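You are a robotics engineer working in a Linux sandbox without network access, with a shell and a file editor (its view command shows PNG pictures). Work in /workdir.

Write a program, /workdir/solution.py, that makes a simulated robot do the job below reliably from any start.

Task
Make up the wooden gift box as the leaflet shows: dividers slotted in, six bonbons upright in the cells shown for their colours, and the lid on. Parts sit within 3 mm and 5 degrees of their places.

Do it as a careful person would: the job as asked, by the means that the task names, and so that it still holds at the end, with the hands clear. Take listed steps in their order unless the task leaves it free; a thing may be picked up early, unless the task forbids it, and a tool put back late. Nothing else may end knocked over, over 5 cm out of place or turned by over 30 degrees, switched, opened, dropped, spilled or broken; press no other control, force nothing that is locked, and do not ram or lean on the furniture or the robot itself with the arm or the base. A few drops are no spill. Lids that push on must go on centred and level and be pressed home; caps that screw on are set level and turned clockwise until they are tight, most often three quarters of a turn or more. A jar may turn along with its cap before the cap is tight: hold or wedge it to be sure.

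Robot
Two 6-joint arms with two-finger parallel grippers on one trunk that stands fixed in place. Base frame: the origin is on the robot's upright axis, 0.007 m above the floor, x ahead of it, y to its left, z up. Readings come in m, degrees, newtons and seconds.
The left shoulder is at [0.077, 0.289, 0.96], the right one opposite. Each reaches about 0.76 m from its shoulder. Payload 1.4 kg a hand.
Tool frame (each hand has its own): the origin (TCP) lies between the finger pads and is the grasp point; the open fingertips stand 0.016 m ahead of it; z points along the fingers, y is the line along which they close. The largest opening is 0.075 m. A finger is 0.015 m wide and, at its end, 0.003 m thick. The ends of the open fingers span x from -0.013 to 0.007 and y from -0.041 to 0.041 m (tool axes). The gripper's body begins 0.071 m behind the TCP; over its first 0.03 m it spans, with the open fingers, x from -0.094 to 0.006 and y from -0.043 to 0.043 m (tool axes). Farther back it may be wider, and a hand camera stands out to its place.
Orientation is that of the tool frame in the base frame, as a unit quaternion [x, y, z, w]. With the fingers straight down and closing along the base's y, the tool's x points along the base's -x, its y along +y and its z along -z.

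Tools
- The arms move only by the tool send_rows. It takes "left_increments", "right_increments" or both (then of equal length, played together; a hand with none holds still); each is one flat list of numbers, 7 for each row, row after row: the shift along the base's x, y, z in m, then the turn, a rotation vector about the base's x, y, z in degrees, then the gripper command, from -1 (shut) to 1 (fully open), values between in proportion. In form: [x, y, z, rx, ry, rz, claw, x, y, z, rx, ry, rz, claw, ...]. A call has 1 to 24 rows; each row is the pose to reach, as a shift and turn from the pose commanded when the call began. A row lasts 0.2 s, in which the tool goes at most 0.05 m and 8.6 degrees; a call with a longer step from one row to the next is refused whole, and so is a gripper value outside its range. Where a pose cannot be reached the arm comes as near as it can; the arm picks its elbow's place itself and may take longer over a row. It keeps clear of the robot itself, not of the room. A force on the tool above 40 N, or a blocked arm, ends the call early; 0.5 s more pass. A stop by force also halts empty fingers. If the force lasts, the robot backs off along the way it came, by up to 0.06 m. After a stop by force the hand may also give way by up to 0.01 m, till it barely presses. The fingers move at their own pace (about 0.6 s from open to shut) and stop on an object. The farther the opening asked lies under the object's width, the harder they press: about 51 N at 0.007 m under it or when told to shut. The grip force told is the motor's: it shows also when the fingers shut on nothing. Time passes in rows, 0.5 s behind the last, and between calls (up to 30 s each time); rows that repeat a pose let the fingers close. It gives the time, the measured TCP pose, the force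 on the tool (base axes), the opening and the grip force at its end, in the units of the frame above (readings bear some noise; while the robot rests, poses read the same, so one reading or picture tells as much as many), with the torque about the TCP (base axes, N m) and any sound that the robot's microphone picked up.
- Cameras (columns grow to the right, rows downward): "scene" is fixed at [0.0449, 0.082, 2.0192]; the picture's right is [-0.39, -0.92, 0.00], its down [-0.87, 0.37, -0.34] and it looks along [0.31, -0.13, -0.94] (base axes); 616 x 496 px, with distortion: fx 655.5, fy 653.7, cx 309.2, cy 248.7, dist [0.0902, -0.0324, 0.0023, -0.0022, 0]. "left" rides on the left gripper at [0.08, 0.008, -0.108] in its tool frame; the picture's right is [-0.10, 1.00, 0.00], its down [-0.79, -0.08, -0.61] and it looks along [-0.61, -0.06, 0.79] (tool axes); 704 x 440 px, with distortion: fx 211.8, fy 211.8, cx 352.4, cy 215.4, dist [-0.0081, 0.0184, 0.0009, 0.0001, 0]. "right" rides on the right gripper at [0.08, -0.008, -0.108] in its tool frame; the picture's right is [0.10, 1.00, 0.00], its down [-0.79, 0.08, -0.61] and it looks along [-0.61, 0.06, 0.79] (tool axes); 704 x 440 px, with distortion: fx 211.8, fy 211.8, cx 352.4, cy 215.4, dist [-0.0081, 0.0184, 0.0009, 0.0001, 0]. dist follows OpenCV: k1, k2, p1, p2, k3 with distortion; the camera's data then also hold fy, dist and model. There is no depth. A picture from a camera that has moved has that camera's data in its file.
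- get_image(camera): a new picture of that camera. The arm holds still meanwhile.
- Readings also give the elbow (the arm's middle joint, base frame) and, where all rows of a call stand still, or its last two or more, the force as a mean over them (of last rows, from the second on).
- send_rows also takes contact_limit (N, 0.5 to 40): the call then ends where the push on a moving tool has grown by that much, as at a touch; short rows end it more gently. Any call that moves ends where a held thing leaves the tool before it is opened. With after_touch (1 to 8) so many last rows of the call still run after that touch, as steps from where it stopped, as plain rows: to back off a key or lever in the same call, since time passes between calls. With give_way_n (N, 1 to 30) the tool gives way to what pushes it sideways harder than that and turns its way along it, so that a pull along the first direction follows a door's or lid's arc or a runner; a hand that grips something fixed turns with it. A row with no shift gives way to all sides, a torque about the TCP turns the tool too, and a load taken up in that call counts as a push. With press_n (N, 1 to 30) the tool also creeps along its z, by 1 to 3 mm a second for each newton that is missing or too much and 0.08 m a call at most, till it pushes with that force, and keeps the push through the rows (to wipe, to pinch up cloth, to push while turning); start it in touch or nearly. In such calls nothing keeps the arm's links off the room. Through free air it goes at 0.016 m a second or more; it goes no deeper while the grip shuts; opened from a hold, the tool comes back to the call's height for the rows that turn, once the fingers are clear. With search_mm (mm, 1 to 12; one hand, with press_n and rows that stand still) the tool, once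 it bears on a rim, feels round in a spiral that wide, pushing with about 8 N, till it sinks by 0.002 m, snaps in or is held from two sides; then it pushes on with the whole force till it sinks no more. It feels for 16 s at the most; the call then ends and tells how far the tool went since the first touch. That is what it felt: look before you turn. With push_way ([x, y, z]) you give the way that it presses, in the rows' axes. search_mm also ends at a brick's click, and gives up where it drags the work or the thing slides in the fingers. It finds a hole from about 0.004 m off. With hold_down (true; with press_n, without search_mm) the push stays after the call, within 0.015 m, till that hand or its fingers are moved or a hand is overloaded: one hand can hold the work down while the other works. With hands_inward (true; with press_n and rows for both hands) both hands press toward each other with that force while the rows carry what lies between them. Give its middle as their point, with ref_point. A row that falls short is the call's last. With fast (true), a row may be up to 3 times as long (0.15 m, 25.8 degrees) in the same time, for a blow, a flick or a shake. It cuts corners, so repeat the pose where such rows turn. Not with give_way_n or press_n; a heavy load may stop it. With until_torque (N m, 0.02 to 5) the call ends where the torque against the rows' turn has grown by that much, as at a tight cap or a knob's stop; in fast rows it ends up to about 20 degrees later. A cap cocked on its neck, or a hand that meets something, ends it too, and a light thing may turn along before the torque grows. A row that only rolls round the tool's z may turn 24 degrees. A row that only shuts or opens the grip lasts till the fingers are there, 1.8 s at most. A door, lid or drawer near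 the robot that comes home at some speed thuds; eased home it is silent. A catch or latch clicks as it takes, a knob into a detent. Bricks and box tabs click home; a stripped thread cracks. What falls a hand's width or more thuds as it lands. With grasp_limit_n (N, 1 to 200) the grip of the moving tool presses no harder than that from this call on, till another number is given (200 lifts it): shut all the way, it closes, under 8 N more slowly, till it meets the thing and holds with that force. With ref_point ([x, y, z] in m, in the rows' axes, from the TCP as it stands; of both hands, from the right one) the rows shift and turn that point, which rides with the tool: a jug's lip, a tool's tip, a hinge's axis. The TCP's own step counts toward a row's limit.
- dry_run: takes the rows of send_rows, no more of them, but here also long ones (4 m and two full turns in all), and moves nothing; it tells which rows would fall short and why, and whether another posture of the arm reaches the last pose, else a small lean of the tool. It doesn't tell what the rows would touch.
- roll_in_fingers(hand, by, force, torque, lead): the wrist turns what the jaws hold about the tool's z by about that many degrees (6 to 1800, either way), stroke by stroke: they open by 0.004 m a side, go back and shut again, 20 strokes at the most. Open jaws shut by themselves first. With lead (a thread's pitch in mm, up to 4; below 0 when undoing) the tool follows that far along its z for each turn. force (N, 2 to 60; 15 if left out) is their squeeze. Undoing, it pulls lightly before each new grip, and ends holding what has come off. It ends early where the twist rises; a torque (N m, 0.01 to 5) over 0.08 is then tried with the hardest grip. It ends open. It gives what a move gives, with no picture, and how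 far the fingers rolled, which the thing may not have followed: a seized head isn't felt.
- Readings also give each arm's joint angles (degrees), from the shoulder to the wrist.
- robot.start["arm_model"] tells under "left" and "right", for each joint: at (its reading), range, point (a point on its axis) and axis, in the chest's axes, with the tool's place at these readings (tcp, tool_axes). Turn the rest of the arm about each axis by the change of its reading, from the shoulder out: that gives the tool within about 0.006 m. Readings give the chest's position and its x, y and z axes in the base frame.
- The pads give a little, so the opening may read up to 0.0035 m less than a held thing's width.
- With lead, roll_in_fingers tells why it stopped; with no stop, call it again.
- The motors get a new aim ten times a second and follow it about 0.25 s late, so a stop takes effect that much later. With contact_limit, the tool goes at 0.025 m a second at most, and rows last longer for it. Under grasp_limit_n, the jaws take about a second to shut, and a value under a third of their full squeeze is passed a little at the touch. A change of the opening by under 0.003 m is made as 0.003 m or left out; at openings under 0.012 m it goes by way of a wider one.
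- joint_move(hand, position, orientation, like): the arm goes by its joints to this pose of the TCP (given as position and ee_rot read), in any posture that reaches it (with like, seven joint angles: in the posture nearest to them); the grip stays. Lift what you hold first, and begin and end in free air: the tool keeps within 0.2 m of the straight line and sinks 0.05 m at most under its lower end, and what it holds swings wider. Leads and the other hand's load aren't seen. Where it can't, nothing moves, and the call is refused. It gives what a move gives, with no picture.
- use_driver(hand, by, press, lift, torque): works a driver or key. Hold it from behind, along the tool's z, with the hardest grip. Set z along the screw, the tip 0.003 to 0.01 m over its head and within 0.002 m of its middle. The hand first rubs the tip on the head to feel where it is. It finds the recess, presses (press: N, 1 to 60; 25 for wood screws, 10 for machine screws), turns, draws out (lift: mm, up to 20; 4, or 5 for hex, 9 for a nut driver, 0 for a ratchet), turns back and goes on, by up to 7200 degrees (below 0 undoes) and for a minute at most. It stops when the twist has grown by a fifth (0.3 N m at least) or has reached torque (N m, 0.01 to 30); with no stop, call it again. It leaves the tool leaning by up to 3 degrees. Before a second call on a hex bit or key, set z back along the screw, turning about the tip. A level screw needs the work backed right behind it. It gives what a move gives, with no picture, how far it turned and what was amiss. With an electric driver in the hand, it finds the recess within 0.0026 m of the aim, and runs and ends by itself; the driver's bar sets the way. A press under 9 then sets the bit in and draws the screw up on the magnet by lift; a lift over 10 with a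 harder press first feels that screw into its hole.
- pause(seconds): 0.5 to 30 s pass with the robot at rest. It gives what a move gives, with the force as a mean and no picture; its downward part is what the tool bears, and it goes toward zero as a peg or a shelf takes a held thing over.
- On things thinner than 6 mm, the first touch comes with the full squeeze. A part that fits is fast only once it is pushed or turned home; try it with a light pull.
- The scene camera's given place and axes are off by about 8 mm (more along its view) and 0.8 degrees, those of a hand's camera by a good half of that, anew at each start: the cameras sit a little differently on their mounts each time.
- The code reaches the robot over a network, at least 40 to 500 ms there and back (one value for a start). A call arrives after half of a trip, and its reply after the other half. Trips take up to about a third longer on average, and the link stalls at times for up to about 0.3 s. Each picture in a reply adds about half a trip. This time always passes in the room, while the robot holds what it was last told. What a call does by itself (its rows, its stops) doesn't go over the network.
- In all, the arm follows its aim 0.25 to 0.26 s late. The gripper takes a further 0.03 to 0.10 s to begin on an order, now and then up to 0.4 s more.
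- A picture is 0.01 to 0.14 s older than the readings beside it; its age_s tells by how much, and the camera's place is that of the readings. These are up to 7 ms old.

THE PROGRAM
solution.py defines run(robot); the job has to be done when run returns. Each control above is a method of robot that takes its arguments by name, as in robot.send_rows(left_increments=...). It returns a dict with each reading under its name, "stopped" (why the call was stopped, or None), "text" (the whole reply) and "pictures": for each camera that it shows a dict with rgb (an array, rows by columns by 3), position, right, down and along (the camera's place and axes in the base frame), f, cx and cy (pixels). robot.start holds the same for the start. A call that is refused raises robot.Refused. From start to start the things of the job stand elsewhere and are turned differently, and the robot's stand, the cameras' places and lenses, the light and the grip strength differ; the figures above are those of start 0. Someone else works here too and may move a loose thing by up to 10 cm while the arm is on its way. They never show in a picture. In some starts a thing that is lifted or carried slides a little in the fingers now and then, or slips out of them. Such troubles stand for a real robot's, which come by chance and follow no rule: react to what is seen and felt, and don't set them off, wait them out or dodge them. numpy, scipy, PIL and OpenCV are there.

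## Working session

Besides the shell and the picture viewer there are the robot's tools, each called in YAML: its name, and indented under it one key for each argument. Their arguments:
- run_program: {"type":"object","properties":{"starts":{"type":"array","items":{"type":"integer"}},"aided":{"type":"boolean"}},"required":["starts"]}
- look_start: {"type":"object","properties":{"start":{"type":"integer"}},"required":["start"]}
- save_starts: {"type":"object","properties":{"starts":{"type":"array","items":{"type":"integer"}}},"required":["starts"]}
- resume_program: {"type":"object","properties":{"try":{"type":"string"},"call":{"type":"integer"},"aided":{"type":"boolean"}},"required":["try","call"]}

Start 0 reads:
t: 0.0
left_position: [0.3203, 0.0934, 0.9593]
left_ee_rot: [0.003, 1.0, -0.003, -0.001]
left_wrist_force: [-1.1, 0.0, -0.3]
left_moment: [0.01, 0.01, 0.02]
left_gripper_width: 0.075
left_grip_force: 0.1
left_joint angles: [34.1, 21.2, 0.0, 84.1, 74.7, 89.7, 33.8]
left_elbow: [0.1561, 0.2349, 1.2059]
right_position: [0.3448, -0.2796, 0.9587]
right_ee_rot: [-0.002, 1.0, 0.003, 0.001]
right_wrist_force: [-0.6, -0.1, 0.0]
right_moment: [-0.02, -0.04, 0.01]
right_gripper_width: 0.075
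right_grip_force: 0.0
right_joint angles: [3.4, 12.5, 0.0, 95.4, 71.9, 89.7, 3.2]
right_elbow: [0.1371, -0.2949, 1.2181]
chest position: [0.0001, -0.0001, 0.9599]
chest axes: [[1.0, -0.0003, 0.0], [0.0003, 1.0, 0.0], [0.0, 0.0, 1.0]]
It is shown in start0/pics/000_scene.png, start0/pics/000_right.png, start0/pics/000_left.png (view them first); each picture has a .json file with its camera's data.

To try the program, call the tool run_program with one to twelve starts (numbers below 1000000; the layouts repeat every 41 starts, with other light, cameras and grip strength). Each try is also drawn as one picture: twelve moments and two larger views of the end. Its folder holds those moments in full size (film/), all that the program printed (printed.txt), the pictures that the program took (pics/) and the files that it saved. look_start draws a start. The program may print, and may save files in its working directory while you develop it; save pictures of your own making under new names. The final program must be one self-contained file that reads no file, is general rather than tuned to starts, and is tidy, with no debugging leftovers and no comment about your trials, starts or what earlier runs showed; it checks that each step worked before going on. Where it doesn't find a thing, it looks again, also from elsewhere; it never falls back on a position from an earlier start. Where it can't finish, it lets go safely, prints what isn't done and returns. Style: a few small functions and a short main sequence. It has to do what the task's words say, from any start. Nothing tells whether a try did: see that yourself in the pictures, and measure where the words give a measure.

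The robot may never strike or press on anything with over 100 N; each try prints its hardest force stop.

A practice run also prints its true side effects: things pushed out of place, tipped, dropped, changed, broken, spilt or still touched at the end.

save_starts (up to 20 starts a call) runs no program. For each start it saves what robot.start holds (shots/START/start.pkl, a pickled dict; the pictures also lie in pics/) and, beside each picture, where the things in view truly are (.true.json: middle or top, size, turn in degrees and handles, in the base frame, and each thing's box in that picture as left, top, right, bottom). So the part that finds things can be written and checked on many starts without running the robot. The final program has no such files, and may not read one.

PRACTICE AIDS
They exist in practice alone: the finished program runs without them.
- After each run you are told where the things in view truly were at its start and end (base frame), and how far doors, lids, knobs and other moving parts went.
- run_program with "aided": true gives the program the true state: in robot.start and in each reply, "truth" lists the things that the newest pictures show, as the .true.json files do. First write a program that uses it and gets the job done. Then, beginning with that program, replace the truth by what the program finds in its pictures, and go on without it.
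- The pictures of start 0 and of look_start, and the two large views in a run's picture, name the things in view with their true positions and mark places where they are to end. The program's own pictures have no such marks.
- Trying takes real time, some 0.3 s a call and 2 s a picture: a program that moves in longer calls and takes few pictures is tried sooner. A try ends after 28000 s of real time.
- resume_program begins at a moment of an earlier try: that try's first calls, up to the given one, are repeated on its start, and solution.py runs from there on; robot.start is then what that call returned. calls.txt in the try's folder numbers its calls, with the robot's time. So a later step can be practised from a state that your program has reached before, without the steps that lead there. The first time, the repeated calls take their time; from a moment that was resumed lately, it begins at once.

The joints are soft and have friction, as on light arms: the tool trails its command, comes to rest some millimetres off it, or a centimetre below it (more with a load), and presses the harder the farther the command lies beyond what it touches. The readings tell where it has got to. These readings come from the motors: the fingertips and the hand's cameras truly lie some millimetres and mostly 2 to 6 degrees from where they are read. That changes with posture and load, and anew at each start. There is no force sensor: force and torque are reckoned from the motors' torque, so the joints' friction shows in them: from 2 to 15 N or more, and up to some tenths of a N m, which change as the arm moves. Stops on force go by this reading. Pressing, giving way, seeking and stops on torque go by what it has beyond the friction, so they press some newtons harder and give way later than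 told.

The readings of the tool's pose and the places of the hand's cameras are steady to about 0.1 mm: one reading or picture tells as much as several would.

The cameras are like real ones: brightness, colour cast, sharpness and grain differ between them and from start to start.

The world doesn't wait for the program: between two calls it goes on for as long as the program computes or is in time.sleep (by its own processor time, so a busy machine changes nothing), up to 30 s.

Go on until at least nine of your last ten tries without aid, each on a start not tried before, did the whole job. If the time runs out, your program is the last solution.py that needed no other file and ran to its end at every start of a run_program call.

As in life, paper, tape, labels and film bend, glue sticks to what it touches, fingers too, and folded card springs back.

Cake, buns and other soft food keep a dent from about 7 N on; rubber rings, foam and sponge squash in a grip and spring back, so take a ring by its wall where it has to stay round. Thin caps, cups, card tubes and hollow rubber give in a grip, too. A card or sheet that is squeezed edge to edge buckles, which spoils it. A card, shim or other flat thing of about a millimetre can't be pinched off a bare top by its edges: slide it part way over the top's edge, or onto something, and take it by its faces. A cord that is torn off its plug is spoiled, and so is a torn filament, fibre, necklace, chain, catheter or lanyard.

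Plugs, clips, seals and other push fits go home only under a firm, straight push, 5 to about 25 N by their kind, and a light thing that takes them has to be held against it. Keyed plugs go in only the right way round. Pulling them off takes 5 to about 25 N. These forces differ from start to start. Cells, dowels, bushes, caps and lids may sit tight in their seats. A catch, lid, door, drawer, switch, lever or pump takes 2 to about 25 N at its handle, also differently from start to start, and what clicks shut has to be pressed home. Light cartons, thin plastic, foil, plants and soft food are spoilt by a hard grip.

```bash
cd /workdir && ls -laR . | head -50 && cat start0/pics/*.json; nproc; free -g; python3 -c "import cv2, numpy, scipy; print(cv2.__version__, numpy.__version__, scipy.__version__)"
```

```text
.:
total 16
drwxr-xr-x  4 agent agent 4096 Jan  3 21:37 .
drwxr-xr-x 22 root  root  4096 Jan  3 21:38 ..
drwxr-xr-x  2 agent agent 4096 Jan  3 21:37 pics
drwxr-xr-x  3 agent agent 4096 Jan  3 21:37 start0

./pics:
total 8
drwxr-xr-x 2 agent agent 4096 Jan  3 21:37 .
drwxr-xr-x 4 agent agent 4096 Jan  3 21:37 ..

./start0:
total 12
drwxr-xr-x 3 agent agent 4096 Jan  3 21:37 .
drwxr-xr-x 4 agent agent 4096 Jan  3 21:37 ..
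drwxr-xr-x 2 agent agent 4096 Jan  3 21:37 pics

./start0/pics:
total 1272
drwxr-xr-x 2 agent agent   4096 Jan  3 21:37 .
drwxr-xr-x 3 agent agent   4096 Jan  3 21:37 ..
-rw-r--r-- 1 agent agent    277 Jan  1  1970 000_left.json
-rw-r--r-- 1 agent agent 414016 Jan  1  1970 000_left.png
-rw-r--r-- 1 agent agent    276 Jan  1  1970 000_right.json
-rw-r--r-- 1 agent agent 436275 Jan  1  1970 000_right.png
-rw-r--r-- 1 agent agent    276 Jan  1  1970 000_scene.json
-rw-r--r-- 1 agent agent 421935 Jan  1  1970 000_scene.png
{"position": [0.2411, 0.1013, 1.0668], "right": [0.1012, 0.9949, -0.0066], "down": [0.7881, -0.0761, 0.6107], "along": [0.6071, -0.067, -0.7918], "f": 211.8, "cx": 352.4, "cy": 215.4, "fy": 211.8, "dist": [-0.0081, 0.0184, 0.0009, 0.0001, 0], "model": "radial", "age_s": 0.046}{"position": [0.2657, -0.2896, 1.065], "right": [-0.1018, 0.9948, 0.0035], "down": [0.7858, 0.0783, 0.6135], "along": [0.6101, 0.0651, -0.7896], "f": 211.8, "cx": 352.4, "cy": 215.4, "fy": 211.8, "dist": [-0.0081, 0.0184, 0.0009, 0.0001, 0], "model": "radial", "age_s": 0.041}{"position": [0.0449, 0.082, 2.0192], "right": [-0.3921, -0.9199, 0.0], "down": [-0.8663, 0.3692, -0.3365], "along": [0.3096, -0.1319, -0.9417], "f": 655.5, "cx": 309.2, "cy": 248.7, "fy": 653.7, "dist": [0.0902, -0.0324, 0.0023, -0.0022, 0], "model": "radial", "age_s": 0.07}2
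               total        used        free      shared  buff/cache   available
Mem:               3           0           3           0           0           3
Swap:              0           0           0
4.12.0 2.3.5 1.16.1
```

View /workdir/start0/pics/000_scene.png

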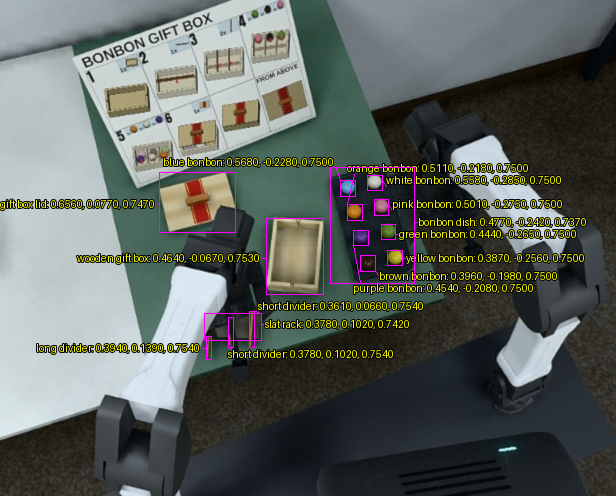

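View /workdir/start0/pics/000_right.png

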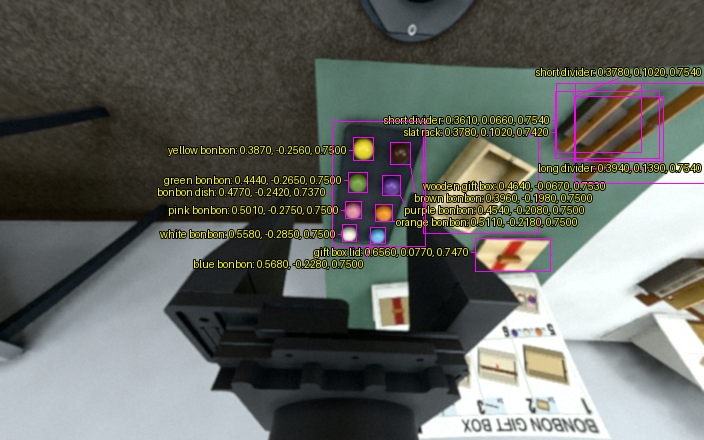

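View /workdir/start0/pics/000_left.png

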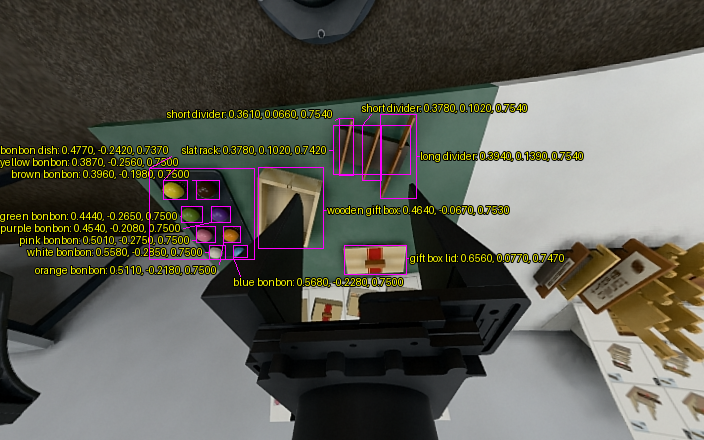

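save_starts:
  starts: [0,1,2,3,4,5,6,7,8,9,10,11,12,13,14,15,16,17,18,19]

```text
shots/0: start.pkl, pics/000_scene.true.json, pics/000_right.true.json, pics/000_left.true.json
shots/1: start.pkl, pics/000_scene.true.json, pics/000_right.true.json, pics/000_left.true.json
shots/2: start.pkl, pics/000_scene.true.json, pics/000_right.true.json, pics/000_left.true.json
shots/3: start.pkl, pics/000_scene.true.json, pics/000_right.true.json, pics/000_left.true.json
shots/4: start.pkl, pics/000_scene.true.json, pics/000_right.true.json, pics/000_left.true.json
shots/5: start.pkl, pics/000_scene.true.json, pics/000_right.true.json, pics/000_left.true.json
shots/6: start.pkl, pics/000_scene.true.json, pics/000_right.true.json, pics/000_left.true.json
shots/7: start.pkl, pics/000_scene.true.json, pics/000_right.true.json, pics/000_left.true.json
shots/8: start.pkl, pics/000_scene.true.json, pics/000_right.true.json, pics/000_left.true.json
shots/9: start.pkl, pics/000_scene.true.json, pics/000_right.true.json, pics/000_left.true.json
shots/10: start.pkl, pics/000_scene.true.json, pics/000_right.true.json, pics/000_left.true.json
shots/11: start.pkl, pics/000_scene.true.json, pics/000_right.true.json, pics/000_left.true.json
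shots/12: start.pkl, pics/000_scene.true.json, pics/000_right.true.json, pics/000_left.true.json
shots/13: start.pkl, pics/000_scene.true.json, pics/000_right.true.json, pics/000_left.true.json
shots/14: start.pkl, pics/000_scene.true.json, pics/000_right.true.json, pics/000_left.true.json
shots/15: start.pkl, pics/000_scene.true.json, pics/000_right.true.json, pics/000_left.true.json
shots/16: start.pkl, pics/000_scene.true.json, pics/000_right.true.json, pics/000_left.true.json
shots/17: start.pkl, pics/000_scene.true.json, pics/000_right.true.json, pics/000_left.true.json
shots/18: start.pkl, pics/000_scene.true.json, pics/000_right.true.json, pics/000_left.true.json
shots/19: start.pkl, pics/000_scene.true.json, pics/000_right.true.json, pics/000_left.true.json
```

```bash
cd /workdir && ls -R shots/0; cat shots/0/pics/000_scene.true.json; echo; python3 -c "
import pickle
d=pickle.load(open('shots/0/start.pkl','rb'))
for k,v in d.items():
    if k=='pictures':
        for c,p in v.items():
            print(c,{a:(b if a!='rgb' else b.shape) for a,b in p.items()})
    else: print(k,':',v)
"
```

```text
shots/0:
pics
start.pkl

shots/0/pics:
000_left.json
000_left.png
000_left.true.json
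000_right.json
000_right.png
000_right.true.json
000_scene.json
000_scene.png
000_scene.true.json
{"time_s": 0.0, "things": [{"name": "wooden gift box", "centre": [0.464, -0.067, 0.753], "size": [0.144, 0.101, 0.04], "yaw": 153.0, "tilt": 0, "foot_top_z": [0.733, 0.773], "box": [266, 218, 323, 294]}, {"name": "long divider", "centre": [0.394, 0.139, 0.754], "size": [0.135, 0.003, 0.018], "yaw": -24.0, "tilt": 0, "foot_top_z": [0.745, 0.763], "box": [206, 336, 211, 359]}, {"name": "short divider", "centre": [0.378, 0.102, 0.754], "size": [0.086, 0.003, 0.018], "yaw": -24.0, "tilt": 0, "foot_top_z": [0.745, 0.763], "box": [228, 317, 233, 347]}, {"name": "short divider", "centre": [0.361, 0.066, 0.754], "size": [0.086, 0.003, 0.018], "yaw": -24.0, "tilt": 0, "foot_top_z": [0.745, 0.763], "box": [249, 311, 254, 347]}, {"name": "brown bonbon", "centre": [0.396, -0.198, 0.75], "size": [0.03, 0.029, 0.025], "yaw": 80.0, "tilt": 0, "foot_top_z": [0.737, 0.762], "box": [360, 255, 375, 271]}, {"name": "purple bonbon", "centre": [0.454, -0.208, 0.75], "size": [0.03, 0.029, 0.025], "yaw": 80.0, "tilt": 0, "foot_top_z": [0.737, 0.762], "box": [353, 230, 368, 245]}, {"name": "green bonbon", "centre": [0.444, -0.265, 0.75], "size": [0.03, 0.029, 0.025], "yaw": 80.0, "tilt": 0, "foot_top_z": [0.737, 0.762], "box": [381, 224, 395, 239]}, {"name": "orange bonbon", "centre": [0.511, -0.218, 0.75], "size": [0.03, 0.029, 0.025], "yaw": 80.0, "tilt": 0, "foot_top_z": [0.737, 0.762], "box": [347, 204, 362, 220]}, {"name": "pink bonbon", "centre": [0.501, -0.275, 0.75], "size": [0.03, 0.029, 0.025], "yaw": 80.0, "tilt": 0, "foot_top_z": [0.737, 0.762], "box": [374, 199, 388, 215]}, {"name": "white bonbon", "centre": [0.558, -0.285, 0.75], "size": [0.03, 0.029, 0.025], "yaw": 80.0, "tilt": 0, "foot_top_z":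 [0.737, 0.762], "box": [367, 175, 382, 190]}, {"name": "gift box lid", "centre": [0.656, 0.077, 0.747], "size": [0.144, 0.101, 0.028], "yaw": -96.0, "tilt": 0, "foot_top_z": [0.733, 0.762], "box": [159, 172, 235, 232]}, {"name": "yellow bonbon", "centre": [0.387, -0.256, 0.75], "size": [0.03, 0.029, 0.025], "yaw": 80.0, "tilt": 0, "foot_top_z": [0.737, 0.762], "box": [387, 250, 402, 265]}, {"name": "slat rack", "centre": [0.378, 0.102, 0.742], "size": [0.11, 0.05, 0.018], "yaw": -114.0, "tilt": 0, "foot_top_z": [0.733, 0.751], "box": [204, 313, 261, 340]}, {"name": "bonbon dish", "centre": [0.477, -0.242, 0.737], "size": [0.125, 0.245, 0.008], "yaw": -100.0, "tilt": 0, "foot_top_z": [0.733, 0.741], "box": [330, 167, 414, 283]}, {"name": "blue bonbon", "centre": [0.568, -0.228, 0.75], "size": [0.03, 0.029, 0.025], "yaw": 80.0, "tilt": 0, "foot_top_z": [0.737, 0.762], "box": [340, 180, 355, 196]}]}
stopped : None
text : t: 0.0
left_position: [0.3203, 0.0934, 0.9593]
left_ee_rot: [0.003, 1.0, -0.003, -0.001]
left_wrist_force: [-1.1, 0.0, -0.3]
left_moment: [0.01, 0.01, 0.02]
left_gripper_width: 0.075
left_grip_force: 0.1
left_joint angles: [34.1, 21.2, 0.0, 84.1, 74.7, 89.7, 33.8]
left_elbow: [0.1561, 0.2349, 1.2059]
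right_position: [0.3448, -0.2796, 0.9587]
right_ee_rot: [-0.002, 1.0, 0.003, 0.001]
right_wrist_force: [-0.6, -0.1, 0.0]
right_moment: [-0.02, -0.04, 0.01]
right_gripper_width: 0.075
right_grip_force: 0.0
right_joint angles: [3.4, 12.5, 0.0, 95.4, 71.9, 89.7, 3.2]
right_elbow: [0.1371, -0.2949, 1.2181]
chest position: [0.0001, -0.0001, 0.9599]
chest axes: [[1.0, -0.0003, 0.0], [0.0003, 1.0, 0.0], [0.0, 0.0, 1.0]]
t : 0.0
left_position : [0.3203, 0.0934, 0.9593]
left_ee_rot : [0.003, 1.0, -0.003, -0.001]
left_wrist_force : [-1.1, 0.0, -0.3]
left_moment : [0.01, 0.01, 0.02]
left_gripper_width : 0.075
left_grip_force : 0.1
left_joint angles : [34.1, 21.2, 0.0, 84.1, 74.7, 89.7, 33.8]
left_elbow : [0.1561, 0.2349, 1.2059]
right_position : [0.3448, -0.2796, 0.9587]
right_ee_rot : [-0.002, 1.0, 0.003, 0.001]
right_wrist_force : [-0.6, -0.1, 0.0]
right_moment : [-0.02, -0.04, 0.01]
right_gripper_width : 0.075
right_grip_force : 0.0
right_joint angles : [3.4, 12.5, 0.0, 95.4, 71.9, 89.7, 3.2]
right_elbow : [0.1371, -0.2949, 1.2181]
chest position : [0.0001, -0.0001, 0.9599]
chest axes : [[1.0, -0.0003, 0.0], [0.0003, 1.0, 0.0], [0.0, 0.0, 1.0]]
scene {'position': array([0.0449, 0.082 , 2.0192]), 'right': array([-0.3921, -0.9199,  0.    ]), 'down': array([-0.8663,  0.3692, -0.3365]), 'along': array([ 0.3096, -0.1319, -0.9417]), 'f': 655.5, 'cx': 309.2, 'cy': 248.7, 'fy': 653.7, 'dist': array([ 0.0902, -0.0324,  0.0023, -0.0022,  0.    ]), 'model': 'radial', 'age_s': 0.07, 'rgb': (496, 616, 3)}
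right {'position': array([ 0.2657, -0.2896,  1.065 ]), 'right': array([-0.1018,  0.9948,  0.0035]), 'down': array([0.7858, 0.0783, 0.6135]), 'along': array([ 0.6101,  0.0651, -0.7896]), 'f': 211.8, 'cx': 352.4, 'cy': 215.4, 'fy': 211.8, 'dist': array([-0.0081,  0.0184,  0.0009,  0.0001,  0.    ]), 'model': 'radial', 'age_s': 0.041, 'rgb': (440, 704, 3)}
left {'position': array([0.2411, 0.1013, 1.0668]), 'right': array([ 0.1012,  0.9949, -0.0066]), 'down': array([ 0.7881, -0.0761,  0.6107]), 'along': array([ 0.6071, -0.067 , -0.7918]), 'f': 211.8, 'cx': 352.4, 'cy': 215.4, 'fy': 211.8, 'dist': array([-0.0081,  0.0184,  0.0009,  0.0001,  0.    ]), 'model': 'radial', 'age_s': 0.046, 'rgb': (440, 704, 3)}
arm_model : {'left': {'at': [34.09, 21.15, 0.0, 84.1, 74.67, 89.72, 33.85], 'range': [[-148.0, 173.0], [-88.0, 118.0], [0.0, 0.0], [2.0, 175.0], [-88.0, 88.0], [2.0, 178.0], [-118.0, 118.0]], 'point': [[0.06, 0.3, -0.0409], [0.0765, 0.2888, 0.0], [0.0765, 0.2888, 0.0], [0.1555, 0.2354, 0.2462], [0.3643, 0.0941, 0.2397], [0.3971, 0.0719, 0.1657], [0.3643, 0.0938, 0.1304]], 'axis': [[0.0, 0.0, -1.0], [0.5605, 0.8282, 0.0], [0.0, 0.0, 0.0], [0.5605, 0.8282, 0.0], [0.5605, 0.8282, 0.0], [0.8282, -0.5605, 0.0014], [0.0016, 0.0048, 1.0]], 'slides': [False, False, False, False, False, False, False], 'tcp': [0.3201, 0.0934, -0.0006], 'tool_axes': [[-1.0, 0.0042, 0.0016], [0.0042, 1.0, -0.0048], [-0.0016, -0.0048, -1.0]]}, 'right': {'at': [3.45, 12.53, 0.0, 95.42, 71.89, 89.71, 3.21], 'range': [[-148.0, 173.0], [-88.0, 118.0], [0.0, 0.0], [2.0, 175.0], [-88.0, 88.0], [2.0, 178.0], [-118.0, 118.0]], 'point': [[0.06, -0.3, -0.0409], [0.08, -0.2988, 0.0], [0.08, -0.2988, 0.0], [0.1371, -0.2953, 0.2577], [0.3882, -0.2802, 0.2393], [0.4279, -0.2778, 0.1654], [0.3885, -0.28, 0.13]], 'axis':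 [[0.0, 0.0, 1.0], [-0.0602, 0.9982, 0.0], [0.0, 0.0, 0.0], [-0.0602, 0.9982, 0.0], [-0.0602, 0.9982, 0.0], [-0.9982, -0.0602, -0.0028], [0.0025, 0.0051, -1.0]], 'slides': [False, False, False, False, False, False, False], 'tcp': [0.3448, -0.2795, -0.0011], 'tool_axes': [[-1.0, -0.0042, -0.0025], [-0.0042, 1.0, 0.0051], [0.0025, 0.0051, -1.0]]}}
```

```bash
cd /workdir && mkdir -p tmp && python3 -c "
import pickle,cv2,numpy as np
ims=[pickle.load(open(f'shots/{i}/start.pkl','rb'))['pictures']['scene']['rgb'] for i in range(12)]
for k in range(2):
  m=np.vstack([np.hstack(ims[k*6+r*3:k*6+r*3+3]) for r in range(2)])
  cv2.imwrite(f'tmp/m{k}.png',m[:,:,::-1])
"
```

```text
(no output)
```

View /workdir/tmp/m0.png

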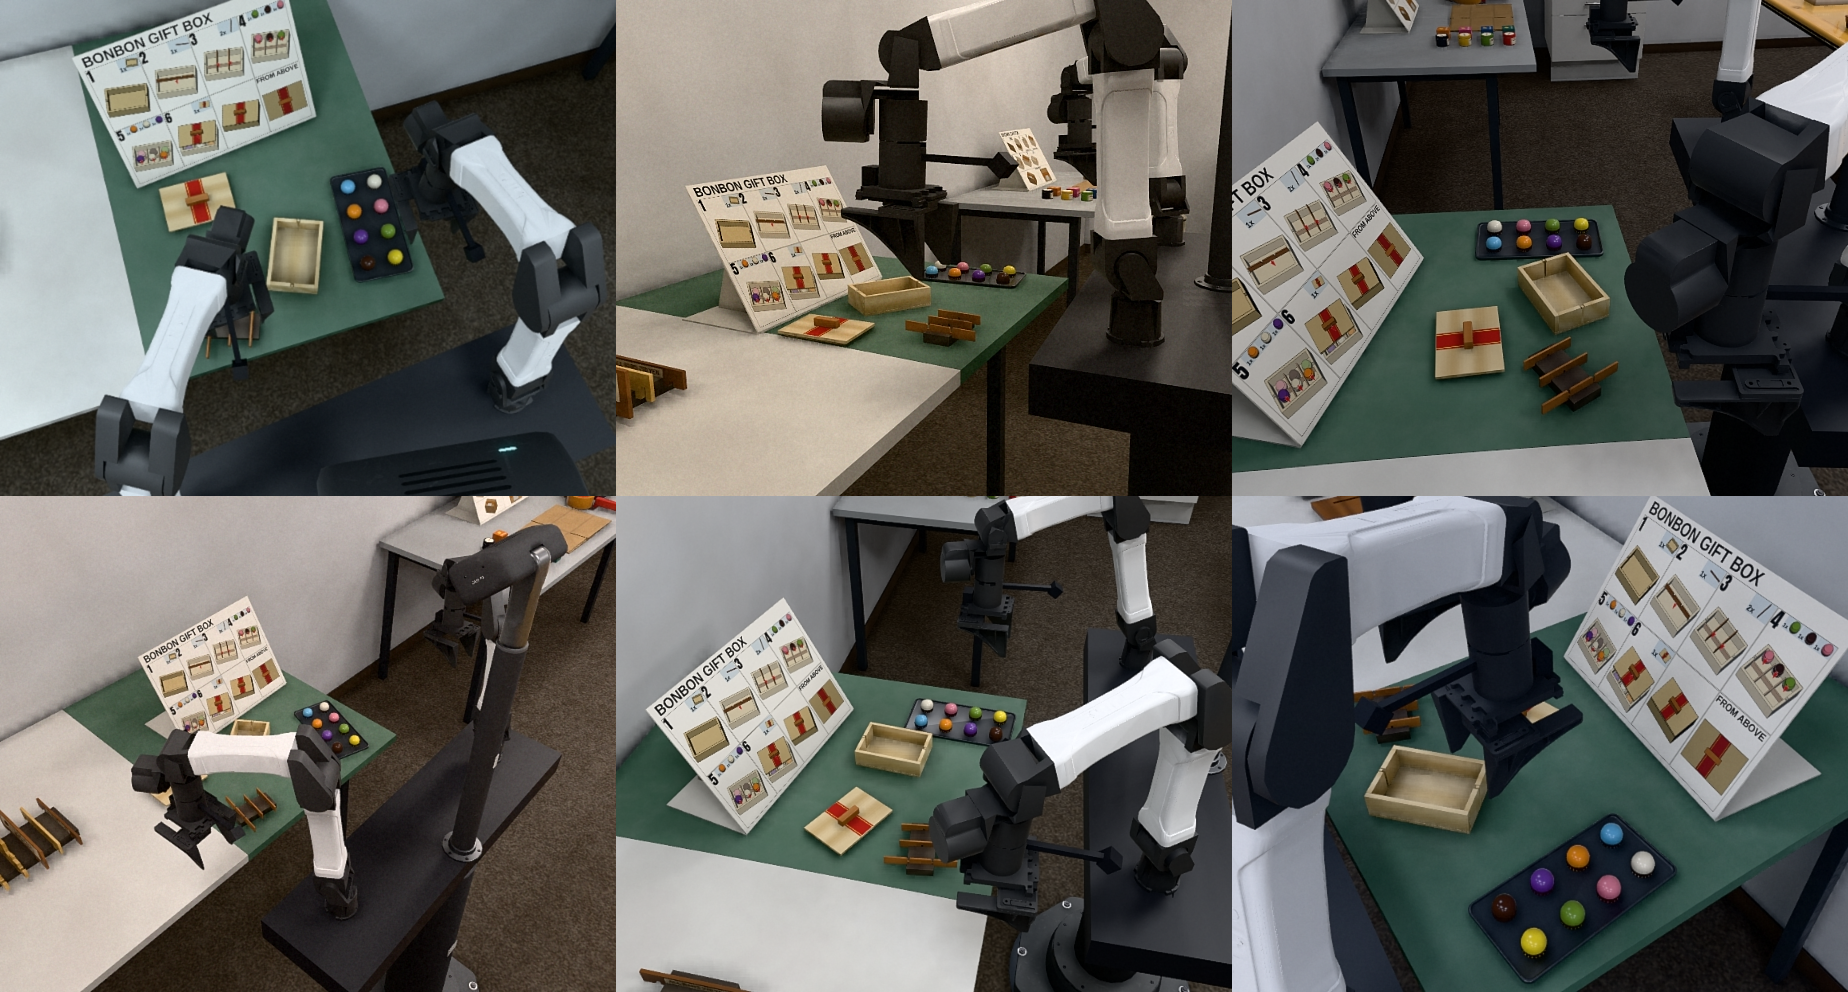

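save_starts:
  starts: [20,21,22,23,24,25,26,27,28,29,30,31,32,33,34,35,36,37,38,39]

```text
shots/20: start.pkl, pics/000_scene.true.json, pics/000_right.true.json, pics/000_left.true.json
shots/21: start.pkl, pics/000_scene.true.json, pics/000_right.true.json, pics/000_left.true.json
shots/22: start.pkl, pics/000_scene.true.json, pics/000_right.true.json, pics/000_left.true.json
shots/23: start.pkl, pics/000_scene.true.json, pics/000_right.true.json, pics/000_left.true.json
shots/24: start.pkl, pics/000_scene.true.json, pics/000_right.true.json, pics/000_left.true.json
shots/25: start.pkl, pics/000_scene.true.json, pics/000_right.true.json, pics/000_left.true.json
shots/26: start.pkl, pics/000_scene.true.json, pics/000_right.true.json, pics/000_left.true.json
shots/27: start.pkl, pics/000_scene.true.json, pics/000_right.true.json, pics/000_left.true.json
shots/28: start.pkl, pics/000_scene.true.json, pics/000_right.true.json, pics/000_left.true.json
shots/29: start.pkl, pics/000_scene.true.json, pics/000_right.true.json, pics/000_left.true.json
shots/30: start.pkl, pics/000_scene.true.json, pics/000_right.true.json, pics/000_left.true.json
shots/31: start.pkl, pics/000_scene.true.json, pics/000_right.true.json, pics/000_left.true.json
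shots/32: start.pkl, pics/000_scene.true.json, pics/000_right.true.json, pics/000_left.true.json
shots/33: start.pkl, pics/000_scene.true.json, pics/000_right.true.json, pics/000_left.true.json
shots/34: start.pkl, pics/000_scene.true.json, pics/000_right.true.json, pics/000_left.true.json
shots/35: start.pkl, pics/000_scene.true.json, pics/000_right.true.json, pics/000_left.true.json
shots/36: start.pkl, pics/000_scene.true.json, pics/000_right.true.json, pics/000_left.true.json
shots/37: start.pkl, pics/000_scene.true.json, pics/000_right.true.json, pics/000_left.true.json
shots/38: start.pkl, pics/000_scene.true.json, pics/000_right.true.json, pics/000_left.true.json
shots/39: start.pkl, pics/000_scene.true.json, pics/000_right.true.json, pics/000_left.true.json
```

View /workdir/tmp/m1.png

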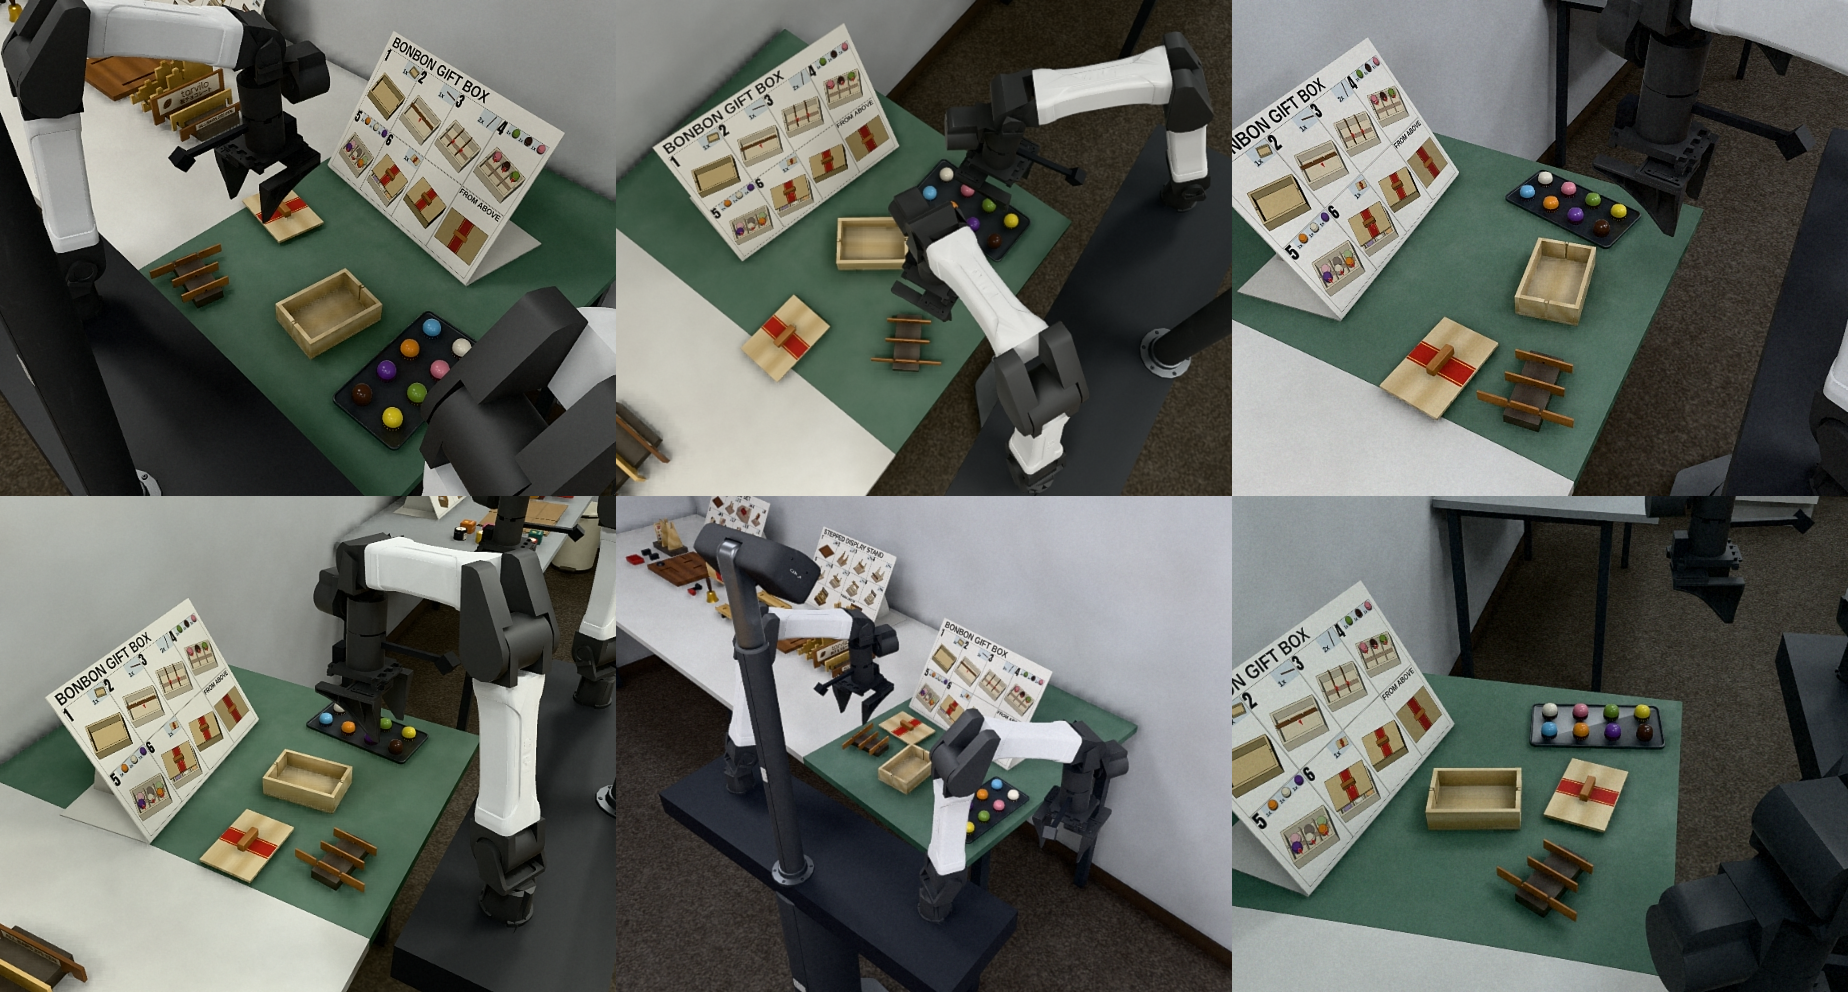

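```bash
cd /workdir && cat > tmp/stats.py <<'E'
import pickle,json,numpy as np
for i in range(40):
    d=pickle.load(open(f'shots/{i}/start.pkl','rb'))
    T={}
    for c in ['scene','left','right']:
        for t in json.load(open(f'shots/{i}/pics/000_{c}.true.json'))['things']:
            T[t['name']]=t
    s=f'{i:2d} '
    for n in ['wooden gift box','gift box lid','slat rack','bonbon dish']:
        t=T.get(n)
        s+= f"{n[-4:]} {t['centre'][0]:.2f},{t['centre'][1]:5.2f},{t['yaw']:4.0f} | " if t else '--- |'
    s+=f"z {T['wooden gift box']['foot_top_z'][0]} L{np.round(d['left_position'],2)} R{np.round(d['right_position'],2)} f {d['pictures']['left']['f']} {d['pictures']['scene']['f']}"
    print(s, [n for n in T if n not in ['wooden gift box','gift box lid','slat rack','bonbon dish'] and 'bonbon' not in n and 'divider' not in n])
E
python3 tmp/stats.py
```

```text
 0  box 0.46,-0.07, 153 |  lid 0.66, 0.08, -96 | rack 0.38, 0.10,-114 | dish 0.48,-0.24,-100 | z 0.733 L[0.32 0.09 0.96] R[ 0.34 -0.28  0.96] f 211.8 655.5 []
 1  box 0.58,-0.03,  49 |  lid 0.61, 0.16,  -2 | rack 0.39, 0.09, -95 | dish 0.49,-0.28, -88 | z 0.745 L[0.29 0.42 0.97] R[ 0.23 -0.5   0.97] f 211.8 655.5 []
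 2  box 0.43, 0.08, 116 |  lid 0.57, 0.18, -82 | rack 0.43, 0.26, -54 | --- |z 0.74 L[0.25 0.48 0.96] R[ 0.27 -0.44  0.99] f 211.8 588.6 []
 3  box 0.64, 0.00, -56 |  lid 0.69, 0.24, -90 | rack 0.46, 0.17,-101 | dish 0.51,-0.21,-110 | z 0.744 L[0.27 0.45 1.  ] R[ 0.25 -0.47  0.99] f 211.8 655.5 []
 4  box 0.56,-0.03, 174 |  lid 0.61, 0.18,-120 | rack 0.46, 0.22, -84 | dish 0.43,-0.16, -94 | z 0.738 L[0.27 0.45 0.96] R[ 0.35 -0.18  0.96] f 211.8 655.5 []
 5  box 0.31, 0.05, -44 |  lid 0.49, 0.14, 110 | rack 0.33, 0.24,-108 | dish 0.40,-0.18, -83 | z 0.746 L[0.3  0.14 0.97] R[ 0.31 -0.13  0.97] f 211.8 655.5 []
 6  box 0.38, 0.11, 172 |  lid 0.50, 0.37,  80 | rack 0.27, 0.33,-101 | dish 0.40,-0.06, -86 | z 0.733 L[0.32 0.23 0.96] R[ 0.3  -0.41  1.  ] f 211.8 655.5 ['gift box leaflet']
 7  box 0.54, 0.07,-147 |  lid 0.57, 0.32,  81 | rack 0.37, 0.21, -62 | dish 0.41,-0.11, -97 | z 0.741 L[0.3  0.14 0.97] R[ 0.32 -0.09  0.97] f 211.8 655.5 []
 8  box 0.49, 0.08, 103 |  lid 0.56, 0.30, -93 | rack 0.42, 0.28, -81 | --- |z 0.742 L[0.3  0.14 1.02] R[ 0.28 -0.44  0.97] f 211.8 569.5 []
 9  box 0.48, 0.09,-174 |  lid 0.49, 0.28,  91 | rack 0.33, 0.23, -96 | dish 0.47,-0.14, -95 | z 0.733 L[0.3  0.16 1.  ] R[ 0.27 -0.45  1.  ] f 211.8 655.5 []
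10  box 0.46, 0.10,-180 |  lid 0.60, 0.23, -97 | rack 0.48, 0.27, -88 | dish 0.46,-0.15, -98 | z 0.739 L[0.35 0.19 0.97] R[ 0.27 -0.45  0.96] f 211.8 655.5 ['gift box leaflet']
11  box 0.67,-0.02,   8 |  lid 0.49,-0.07,-102 | rack 0.53, 0.12,-118 | dish 0.49,-0.26, -84 | z 0.732 L[0.29 0.42 0.96] R[ 0.3  -0.25  1.01] f 211.8 655.5 []
12  box 0.45, 0.02, -96 |  lid 0.56, 0.22,  91 | rack 0.31, 0.18,-104 | dish 0.43,-0.17,-110 | z 0.741 L[0.26 0.09 1.  ] R[ 0.26 -0.46  1.01] f 211.8 590.0 []
13  box 0.58,-0.12,-161 |  lid 0.64, 0.06,-100 | rack 0.50, 0.13, -91 | dish 0.48,-0.29, -89 | z 0.742 L[0.3  0.41 0.97] R[ 0.29 -0.27  1.03] f 211.8 655.5 []
14  box 0.46, 0.02, -89 |  lid 0.53, 0.31,  70 | rack 0.34, 0.22,-124 | dish 0.37,-0.17, -99 | z 0.747 L[0.31 0.13 0.97] R[ 0.26 -0.46  1.03] f 211.8 655.5 []
15  box 0.45, 0.04,  47 |  lid 0.51, 0.30, -78 | rack 0.31, 0.20, -58 | dish 0.41,-0.17, -82 | z 0.735 L[0.3  0.15 0.98] R[ 0.26 -0.46  0.96] f 211.8 538.8 []
16  box 0.32, 0.15,-138 |  lid 0.48, 0.33,-104 | rack 0.24, 0.31, -74 | dish 0.40,-0.03, -82 | z 0.73 L[0.31 0.25 1.02] R[ 0.3  -0.39  0.95] f 211.8 506.5 ['gift box leaflet']
17  box 0.43, 0.02,  86 |  lid 0.60, 0.21, 174 | rack 0.39, 0.17,-107 | --- |z 0.736 L[0.27 0.44 1.  ] R[ 0.25 -0.48  1.01] f 211.8 553.0 []
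18  box 0.61, 0.00, 139 |  lid 0.56, 0.21,  71 | rack 0.40, 0.13,-112 | dish 0.53,-0.18, -88 | z 0.746 L[0.3  0.13 0.97] R[ 0.25 -0.48  0.97] f 211.8 478.8 []
19  box 0.49, 0.08, 168 |  lid 0.60, 0.30,-128 | rack 0.44, 0.31, -74 | --- |z 0.745 L[0.24 0.49 0.97] R[ 0.28 -0.43  0.99] f 211.8 569.2 []
20  box 0.47, 0.00, 104 |  lid 0.51, 0.19,-100 | rack 0.37, 0.20, -93 | dish 0.38,-0.18, -82 | z 0.736 L[0.26 0.07 1.01] R[ 0.31 -0.12  1.  ] f 211.8 655.5 []
21  box 0.37, 0.09,  37 |  lid 0.50, 0.28, -90 | rack 0.32, 0.29, -87 | dish 0.32,-0.08, -90 | z 0.748 L[0.34 0.2  0.97] R[ 0.32 -0.09  0.97] f 211.8 655.5 ['gift box leaflet']
22  box 0.46,-0.05,  89 |  lid 0.65, 0.10,-109 | rack 0.43, 0.12, -90 | dish 0.49,-0.22, -94 | z 0.731 L[0.29 0.43 1.  ] R[ 0.37 -0.19  0.96] f 211.8 641.0 []
23  box 0.31, 0.04,  96 |  lid 0.49, 0.10, -97 | rack 0.31, 0.24, -86 | dish 0.45,-0.14, -83 | z 0.742 L[0.3  0.14 0.97] R[ 0.26 -0.47  0.97] f 211.8 497.5 []
24  box 0.50, 0.01,  69 |  lid 0.65, 0.11,  83 | rack 0.46, 0.19,-105 | dish 0.50,-0.19, -86 | z 0.743 L[0.31 0.12 0.99] R[ 0.25 -0.48  0.99] f 211.8 576.3 []
25  box 0.56, 0.01,  -7 |  lid 0.57, 0.19, -91 | rack 0.33, 0.14,-109 | dish 0.50,-0.18, -96 | z 0.743 L[0.26 0.08 1.  ] R[ 0.25 -0.47  0.97] f 211.8 478.6 []
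26  box 0.38, 0.03, -89 |  lid 0.51, 0.15, -66 | rack 0.32, 0.22, -66 | dish 0.48,-0.14, -83 | z 0.743 L[0.31 0.12 0.97] R[ 0.3  -0.14  1.01] f 211.8 655.5 []
27  box 0.41,-0.10,  -2 |  lid 0.60,-0.09,  62 | rack 0.39, 0.11,-115 | dish 0.42,-0.30, -96 | z 0.744 L[0.27 0.01 0.97] R[ 0.19 -0.52  0.97] f 211.8 517.2 []
28  box 0.43, 0.06, 104 |  lid 0.59, 0.08,  88 | rack 0.55, 0.30, -62 | dish 0.53,-0.14, -75 | z 0.732 L[0.26 0.46 1.01] R[ 0.3  -0.14  1.01] f 211.8 582.9 []
29  box 0.46, 0.11, 129 |  lid 0.64, 0.26, -93 | rack 0.50, 0.30, -74 | --- |z 0.744 L[0.24 0.48 1.03] R[ 0.28 -0.44  0.97] f 211.8 621.7 []
30  box 0.39, 0.03,  18 |  lid 0.46, 0.28,-121 | rack 0.28, 0.25, -96 | dish 0.36,-0.16, -89 | z 0.748 L[0.31 0.12 0.97] R[ 0.31 -0.12  0.97] f 211.8 632.6 ['gift box leaflet']
31  box 0.46, 0.11,-169 |  lid 0.49, 0.39,  97 | rack 0.33, 0.25,-117 | dish 0.42,-0.06, -90 | z 0.742 L[0.32 0.23 0.97] R[ 0.32 -0.09  0.97] f 211.8 617.7 ['gift box leaflet']
32  box 0.58,-0.02,-127 |  lid 0.54, 0.20, -98 | rack 0.42, 0.04, -78 | dish 0.41,-0.22, -87 | z 0.735 L[0.32 0.09 0.96] R[ 0.37 -0.26  0.96] f 211.8 655.5 []
33  box 0.34, 0.15,-178 |  lid 0.47, 0.30, -96 | rack 0.27, 0.30,-117 | dish 0.37,-0.08, -85 | z 0.744 L[0.32 0.23 0.97] R[ 0.29 -0.41  0.97] f 211.8 655.5 ['gift box leaflet']
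34  box 0.47, 0.18, 121 |  lid 0.49, 0.46, -67 | rack 0.36, 0.39, -54 | --- |z 0.748 L[0.26 0.3  1.01] R[ 0.31 -0.38  0.97] f 211.8 653.6 []
35  box 0.35,-0.02,-166 |  lid 0.54, 0.08,-154 | rack 0.47, 0.24, -74 | dish 0.53,-0.17, -85 | z 0.737 L[0.32 0.09 0.96] R[ 0.25 -0.48  1.02] f 211.8 541.4 []
36  box 0.41, 0.02, -95 |  lid 0.60, 0.02, -99 | rack 0.51, 0.25, -61 | dish 0.58,-0.16, -84 | z 0.748 L[0.32 0.11 0.97] R[ 0.25 -0.47  0.97] f 211.8 655.5 []
37  box 0.41,-0.07, -41 |  lid 0.61,-0.08,  67 | rack 0.53, 0.11, -90 | dish 0.44,-0.28, -95 | z 0.743 L[0.3  0.4  0.97] R[ 0.21 -0.51  0.97] f 211.8 655.5 []
38  box 0.51, 0.05,-160 |  lid 0.53, 0.22,-102 | rack 0.35, 0.16, -89 | dish 0.41,-0.19, -84 | z 0.736 L[0.31 0.13 0.96] R[ 0.35 -0.18  0.96] f 211.8 570.0 []
39  box 0.50, 0.08, -25 |  lid 0.61, 0.29,-100 | rack 0.45, 0.29,-124 | dish 0.45,-0.14, -97 | z 0.75 L[0.25 0.48 0.97] R[ 0.27 -0.44  0.97] f 211.8 655.5 []
```

look_start:
  start: 5

```text
t: 0.0
left_position: [0.3044, 0.1401, 0.972]
left_ee_rot: [0.003, 1.0, 0.001, 0.003]
left_wrist_force: [-0.4, 0.1, 0.0]
left_moment: [-0.02, 0.02, -0.01]
left_gripper_width: 0.075
left_grip_force: 0.1
left_joint angles: [29.2, 12.4, 0.0, 92.6, 74.8, 90.3, 28.9]
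left_elbow: [0.127, 0.263, 1.218]
right_position: [0.3086, -0.1257, 0.9724]
right_ee_rot: [-0.002, 1.0, 0.002, -0.001]
right_wrist_force: [-0.5, -0.1, -0.1]
right_moment: [0.04, 0.01, 0.01]
right_gripper_width: 0.075
right_grip_force: 0.1
right_joint angles: [30.7, 15.1, 0.0, 89.2, 75.7, 89.8, 30.4]
right_elbow: [0.136, -0.255, 1.2151]
chest position: [0.0001, -0.0, 0.9601]
chest axes: [[1.0, -0.0003, 0.0], [0.0003, 1.0, 0.0], [0.0, 0.0, 1.0]]
pictures: runs/003_start5/pics/000_scene.png, runs/003_start5/pics/000_right.png, runs/003_start5/pics/000_left.png
```

View /workdir/runs/003_start5/pics/000_scene.png

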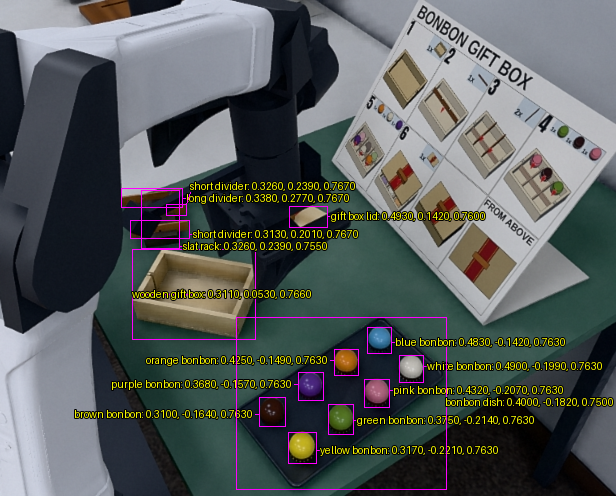

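```bash
cd /workdir && python3 -c "
import pickle,cv2,numpy as np,json
a=pickle.load(open('shots/5/start.pkl','rb'))['pictures']['scene']['rgb'][0:330,320:616]
b=pickle.load(open('shots/2/start.pkl','rb'))['pictures']['scene']['rgb'][120:450,0:200]
m=cv2.resize(np.hstack([a,b]),None,fx=3.5,fy=3.5,interpolation=cv2.INTER_CUBIC)
cv2.imwrite('tmp/a.png',m[:,:,::-1])
for i in [6,10,16,21,30,31,33]:
  for c in ['scene','left','right']:
    for t in json.load(open(f'shots/{i}/pics/000_{c}.true.json'))['things']:
      if 'leaf' in t['name']: print(i,c,t)
"
```

```text
6 scene {'name': 'gift box leaflet', 'centre': [0.739, 0.198, 0.866], 'size': [0.42, 0.193, 0.265], 'yaw': -98.0, 'tilt': 0, 'foot_top_z': [0.733, 0.999], 'box': [327, 29, 567, 287]}
6 left {'name': 'gift box leaflet', 'centre': [0.739, 0.198, 0.866], 'size': [0.42, 0.193, 0.265], 'yaw': -98.0, 'tilt': 0, 'foot_top_z': [0.733, 0.999], 'box': [242, 254, 460, 417]}
6 right {'name': 'gift box leaflet', 'centre': [0.739, 0.198, 0.866], 'size': [0.42, 0.193, 0.265], 'yaw': -98.0, 'tilt': 0, 'foot_top_z': [0.733, 0.999], 'box': [483, 261, 740, 456]}
10 scene {'name': 'gift box leaflet', 'centre': [0.764, 0.079, 0.872], 'size': [0.42, 0.193, 0.265], 'yaw': -99.0, 'tilt': 0, 'foot_top_z': [0.739, 1.005], 'box': [293, 121, 437, 274]}
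10 left {'name': 'gift box leaflet', 'centre': [0.764, 0.079, 0.872], 'size': [0.42, 0.193, 0.265], 'yaw': -99.0, 'tilt': 0, 'foot_top_z': [0.739, 1.005], 'box': [205, 259, 416, 428]}
10 right {'name': 'gift box leaflet', 'centre': [0.764, 0.079, 0.872], 'size': [0.42, 0.193, 0.265], 'yaw': -99.0, 'tilt': 0, 'foot_top_z': [0.739, 1.005], 'box': [455, 297, 625, 473]}
16 scene {'name': 'gift box leaflet', 'centre': [0.704, 0.177, 0.863], 'size': [0.42, 0.193, 0.265], 'yaw': -86.0, 'tilt': 0, 'foot_top_z': [0.73, 0.995], 'box': [398, 10, 608, 256]}
16 left {'name': 'gift box leaflet', 'centre': [0.704, 0.177, 0.863], 'size': [0.42, 0.193, 0.265], 'yaw': -86.0, 'tilt': 0, 'foot_top_z': [0.73, 0.995], 'box': [237, 242, 418, 412]}
16 right {'name': 'gift box leaflet', 'centre': [0.704, 0.177, 0.863], 'size': [0.42, 0.193, 0.265], 'yaw': -86.0, 'tilt': 0, 'foot_top_z': [0.73, 0.995], 'box': [485, 281, 817, 516]}
21 scene {'name': 'gift box leaflet', 'centre': [0.696, 0.056, 0.88], 'size': [0.42, 0.193, 0.265], 'yaw': -83.0, 'tilt': 0, 'foot_top_z': [0.748, 1.013], 'box': [401, 113, 620, 370]}
21 left {'name': 'gift box leaflet', 'centre': [0.696, 0.056, 0.88], 'size': [0.42, 0.193, 0.265], 'yaw': -83.0, 'tilt': 0, 'foot_top_z': [0.748, 1.013], 'box': [197, 225, 402, 412]}
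21 right {'name': 'gift box leaflet', 'centre': [0.696, 0.056, 0.88], 'size': [0.42, 0.193, 0.265], 'yaw': -83.0, 'tilt': 0, 'foot_top_z': [0.748, 1.013], 'box': [311, 231, 544, 403]}
30 scene {'name': 'gift box leaflet', 'centre': [0.681, 0.057, 0.88], 'size': [0.42, 0.193, 0.265], 'yaw': -90.0, 'tilt': 0, 'foot_top_z': [0.748, 1.013], 'box': [-5, 23, 230, 325]}
30 left {'name': 'gift box leaflet', 'centre': [0.681, 0.057, 0.88], 'size': [0.42, 0.193, 0.265], 'yaw': -90.0, 'tilt': 0, 'foot_top_z': [0.748, 1.013], 'box': [208, 249, 455, 431]}
30 right {'name': 'gift box leaflet', 'centre': [0.681, 0.057, 0.88], 'size': [0.42, 0.193, 0.265], 'yaw': -90.0, 'tilt': 0, 'foot_top_z': [0.748, 1.013], 'box': [308, 240, 505, 419]}
31 scene {'name': 'gift box leaflet', 'centre': [0.721, 0.174, 0.875], 'size': [0.42, 0.193, 0.265], 'yaw': -93.0, 'tilt': 0, 'foot_top_z': [0.742, 1.008], 'box': [-5, 43, 241, 322]}
31 left {'name': 'gift box leaflet', 'centre': [0.721, 0.174, 0.875], 'size': [0.42, 0.193, 0.265], 'yaw': -93.0, 'tilt': 0, 'foot_top_z': [0.742, 1.008], 'box': [222, 257, 467, 455]}
31 right {'name': 'gift box leaflet', 'centre': [0.721, 0.174, 0.875], 'size': [0.42, 0.193, 0.265], 'yaw': -93.0, 'tilt': 0, 'foot_top_z': [0.742, 1.008], 'box': [346, 250, 558, 443]}
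33 scene {'name': 'gift box leaflet', 'centre': [0.678, 0.138, 0.876], 'size': [0.42, 0.193, 0.265], 'yaw': -94.0, 'tilt': 0, 'foot_top_z': [0.744, 1.009], 'box': [35, 24, 280, 254]}
33 left {'name': 'gift box leaflet', 'centre': [0.678, 0.138, 0.876], 'size': [0.42, 0.193, 0.265], 'yaw': -94.0, 'tilt': 0, 'foot_top_z': [0.744, 1.009], 'box': [197, 242, 451, 438]}
33 right {'name': 'gift box leaflet', 'centre': [0.678, 0.138, 0.876], 'size': [0.42, 0.193, 0.265], 'yaw': -94.0, 'tilt': 0, 'foot_top_z': [0.744, 1.009], 'box': [495, 259, 855, 529]}
```

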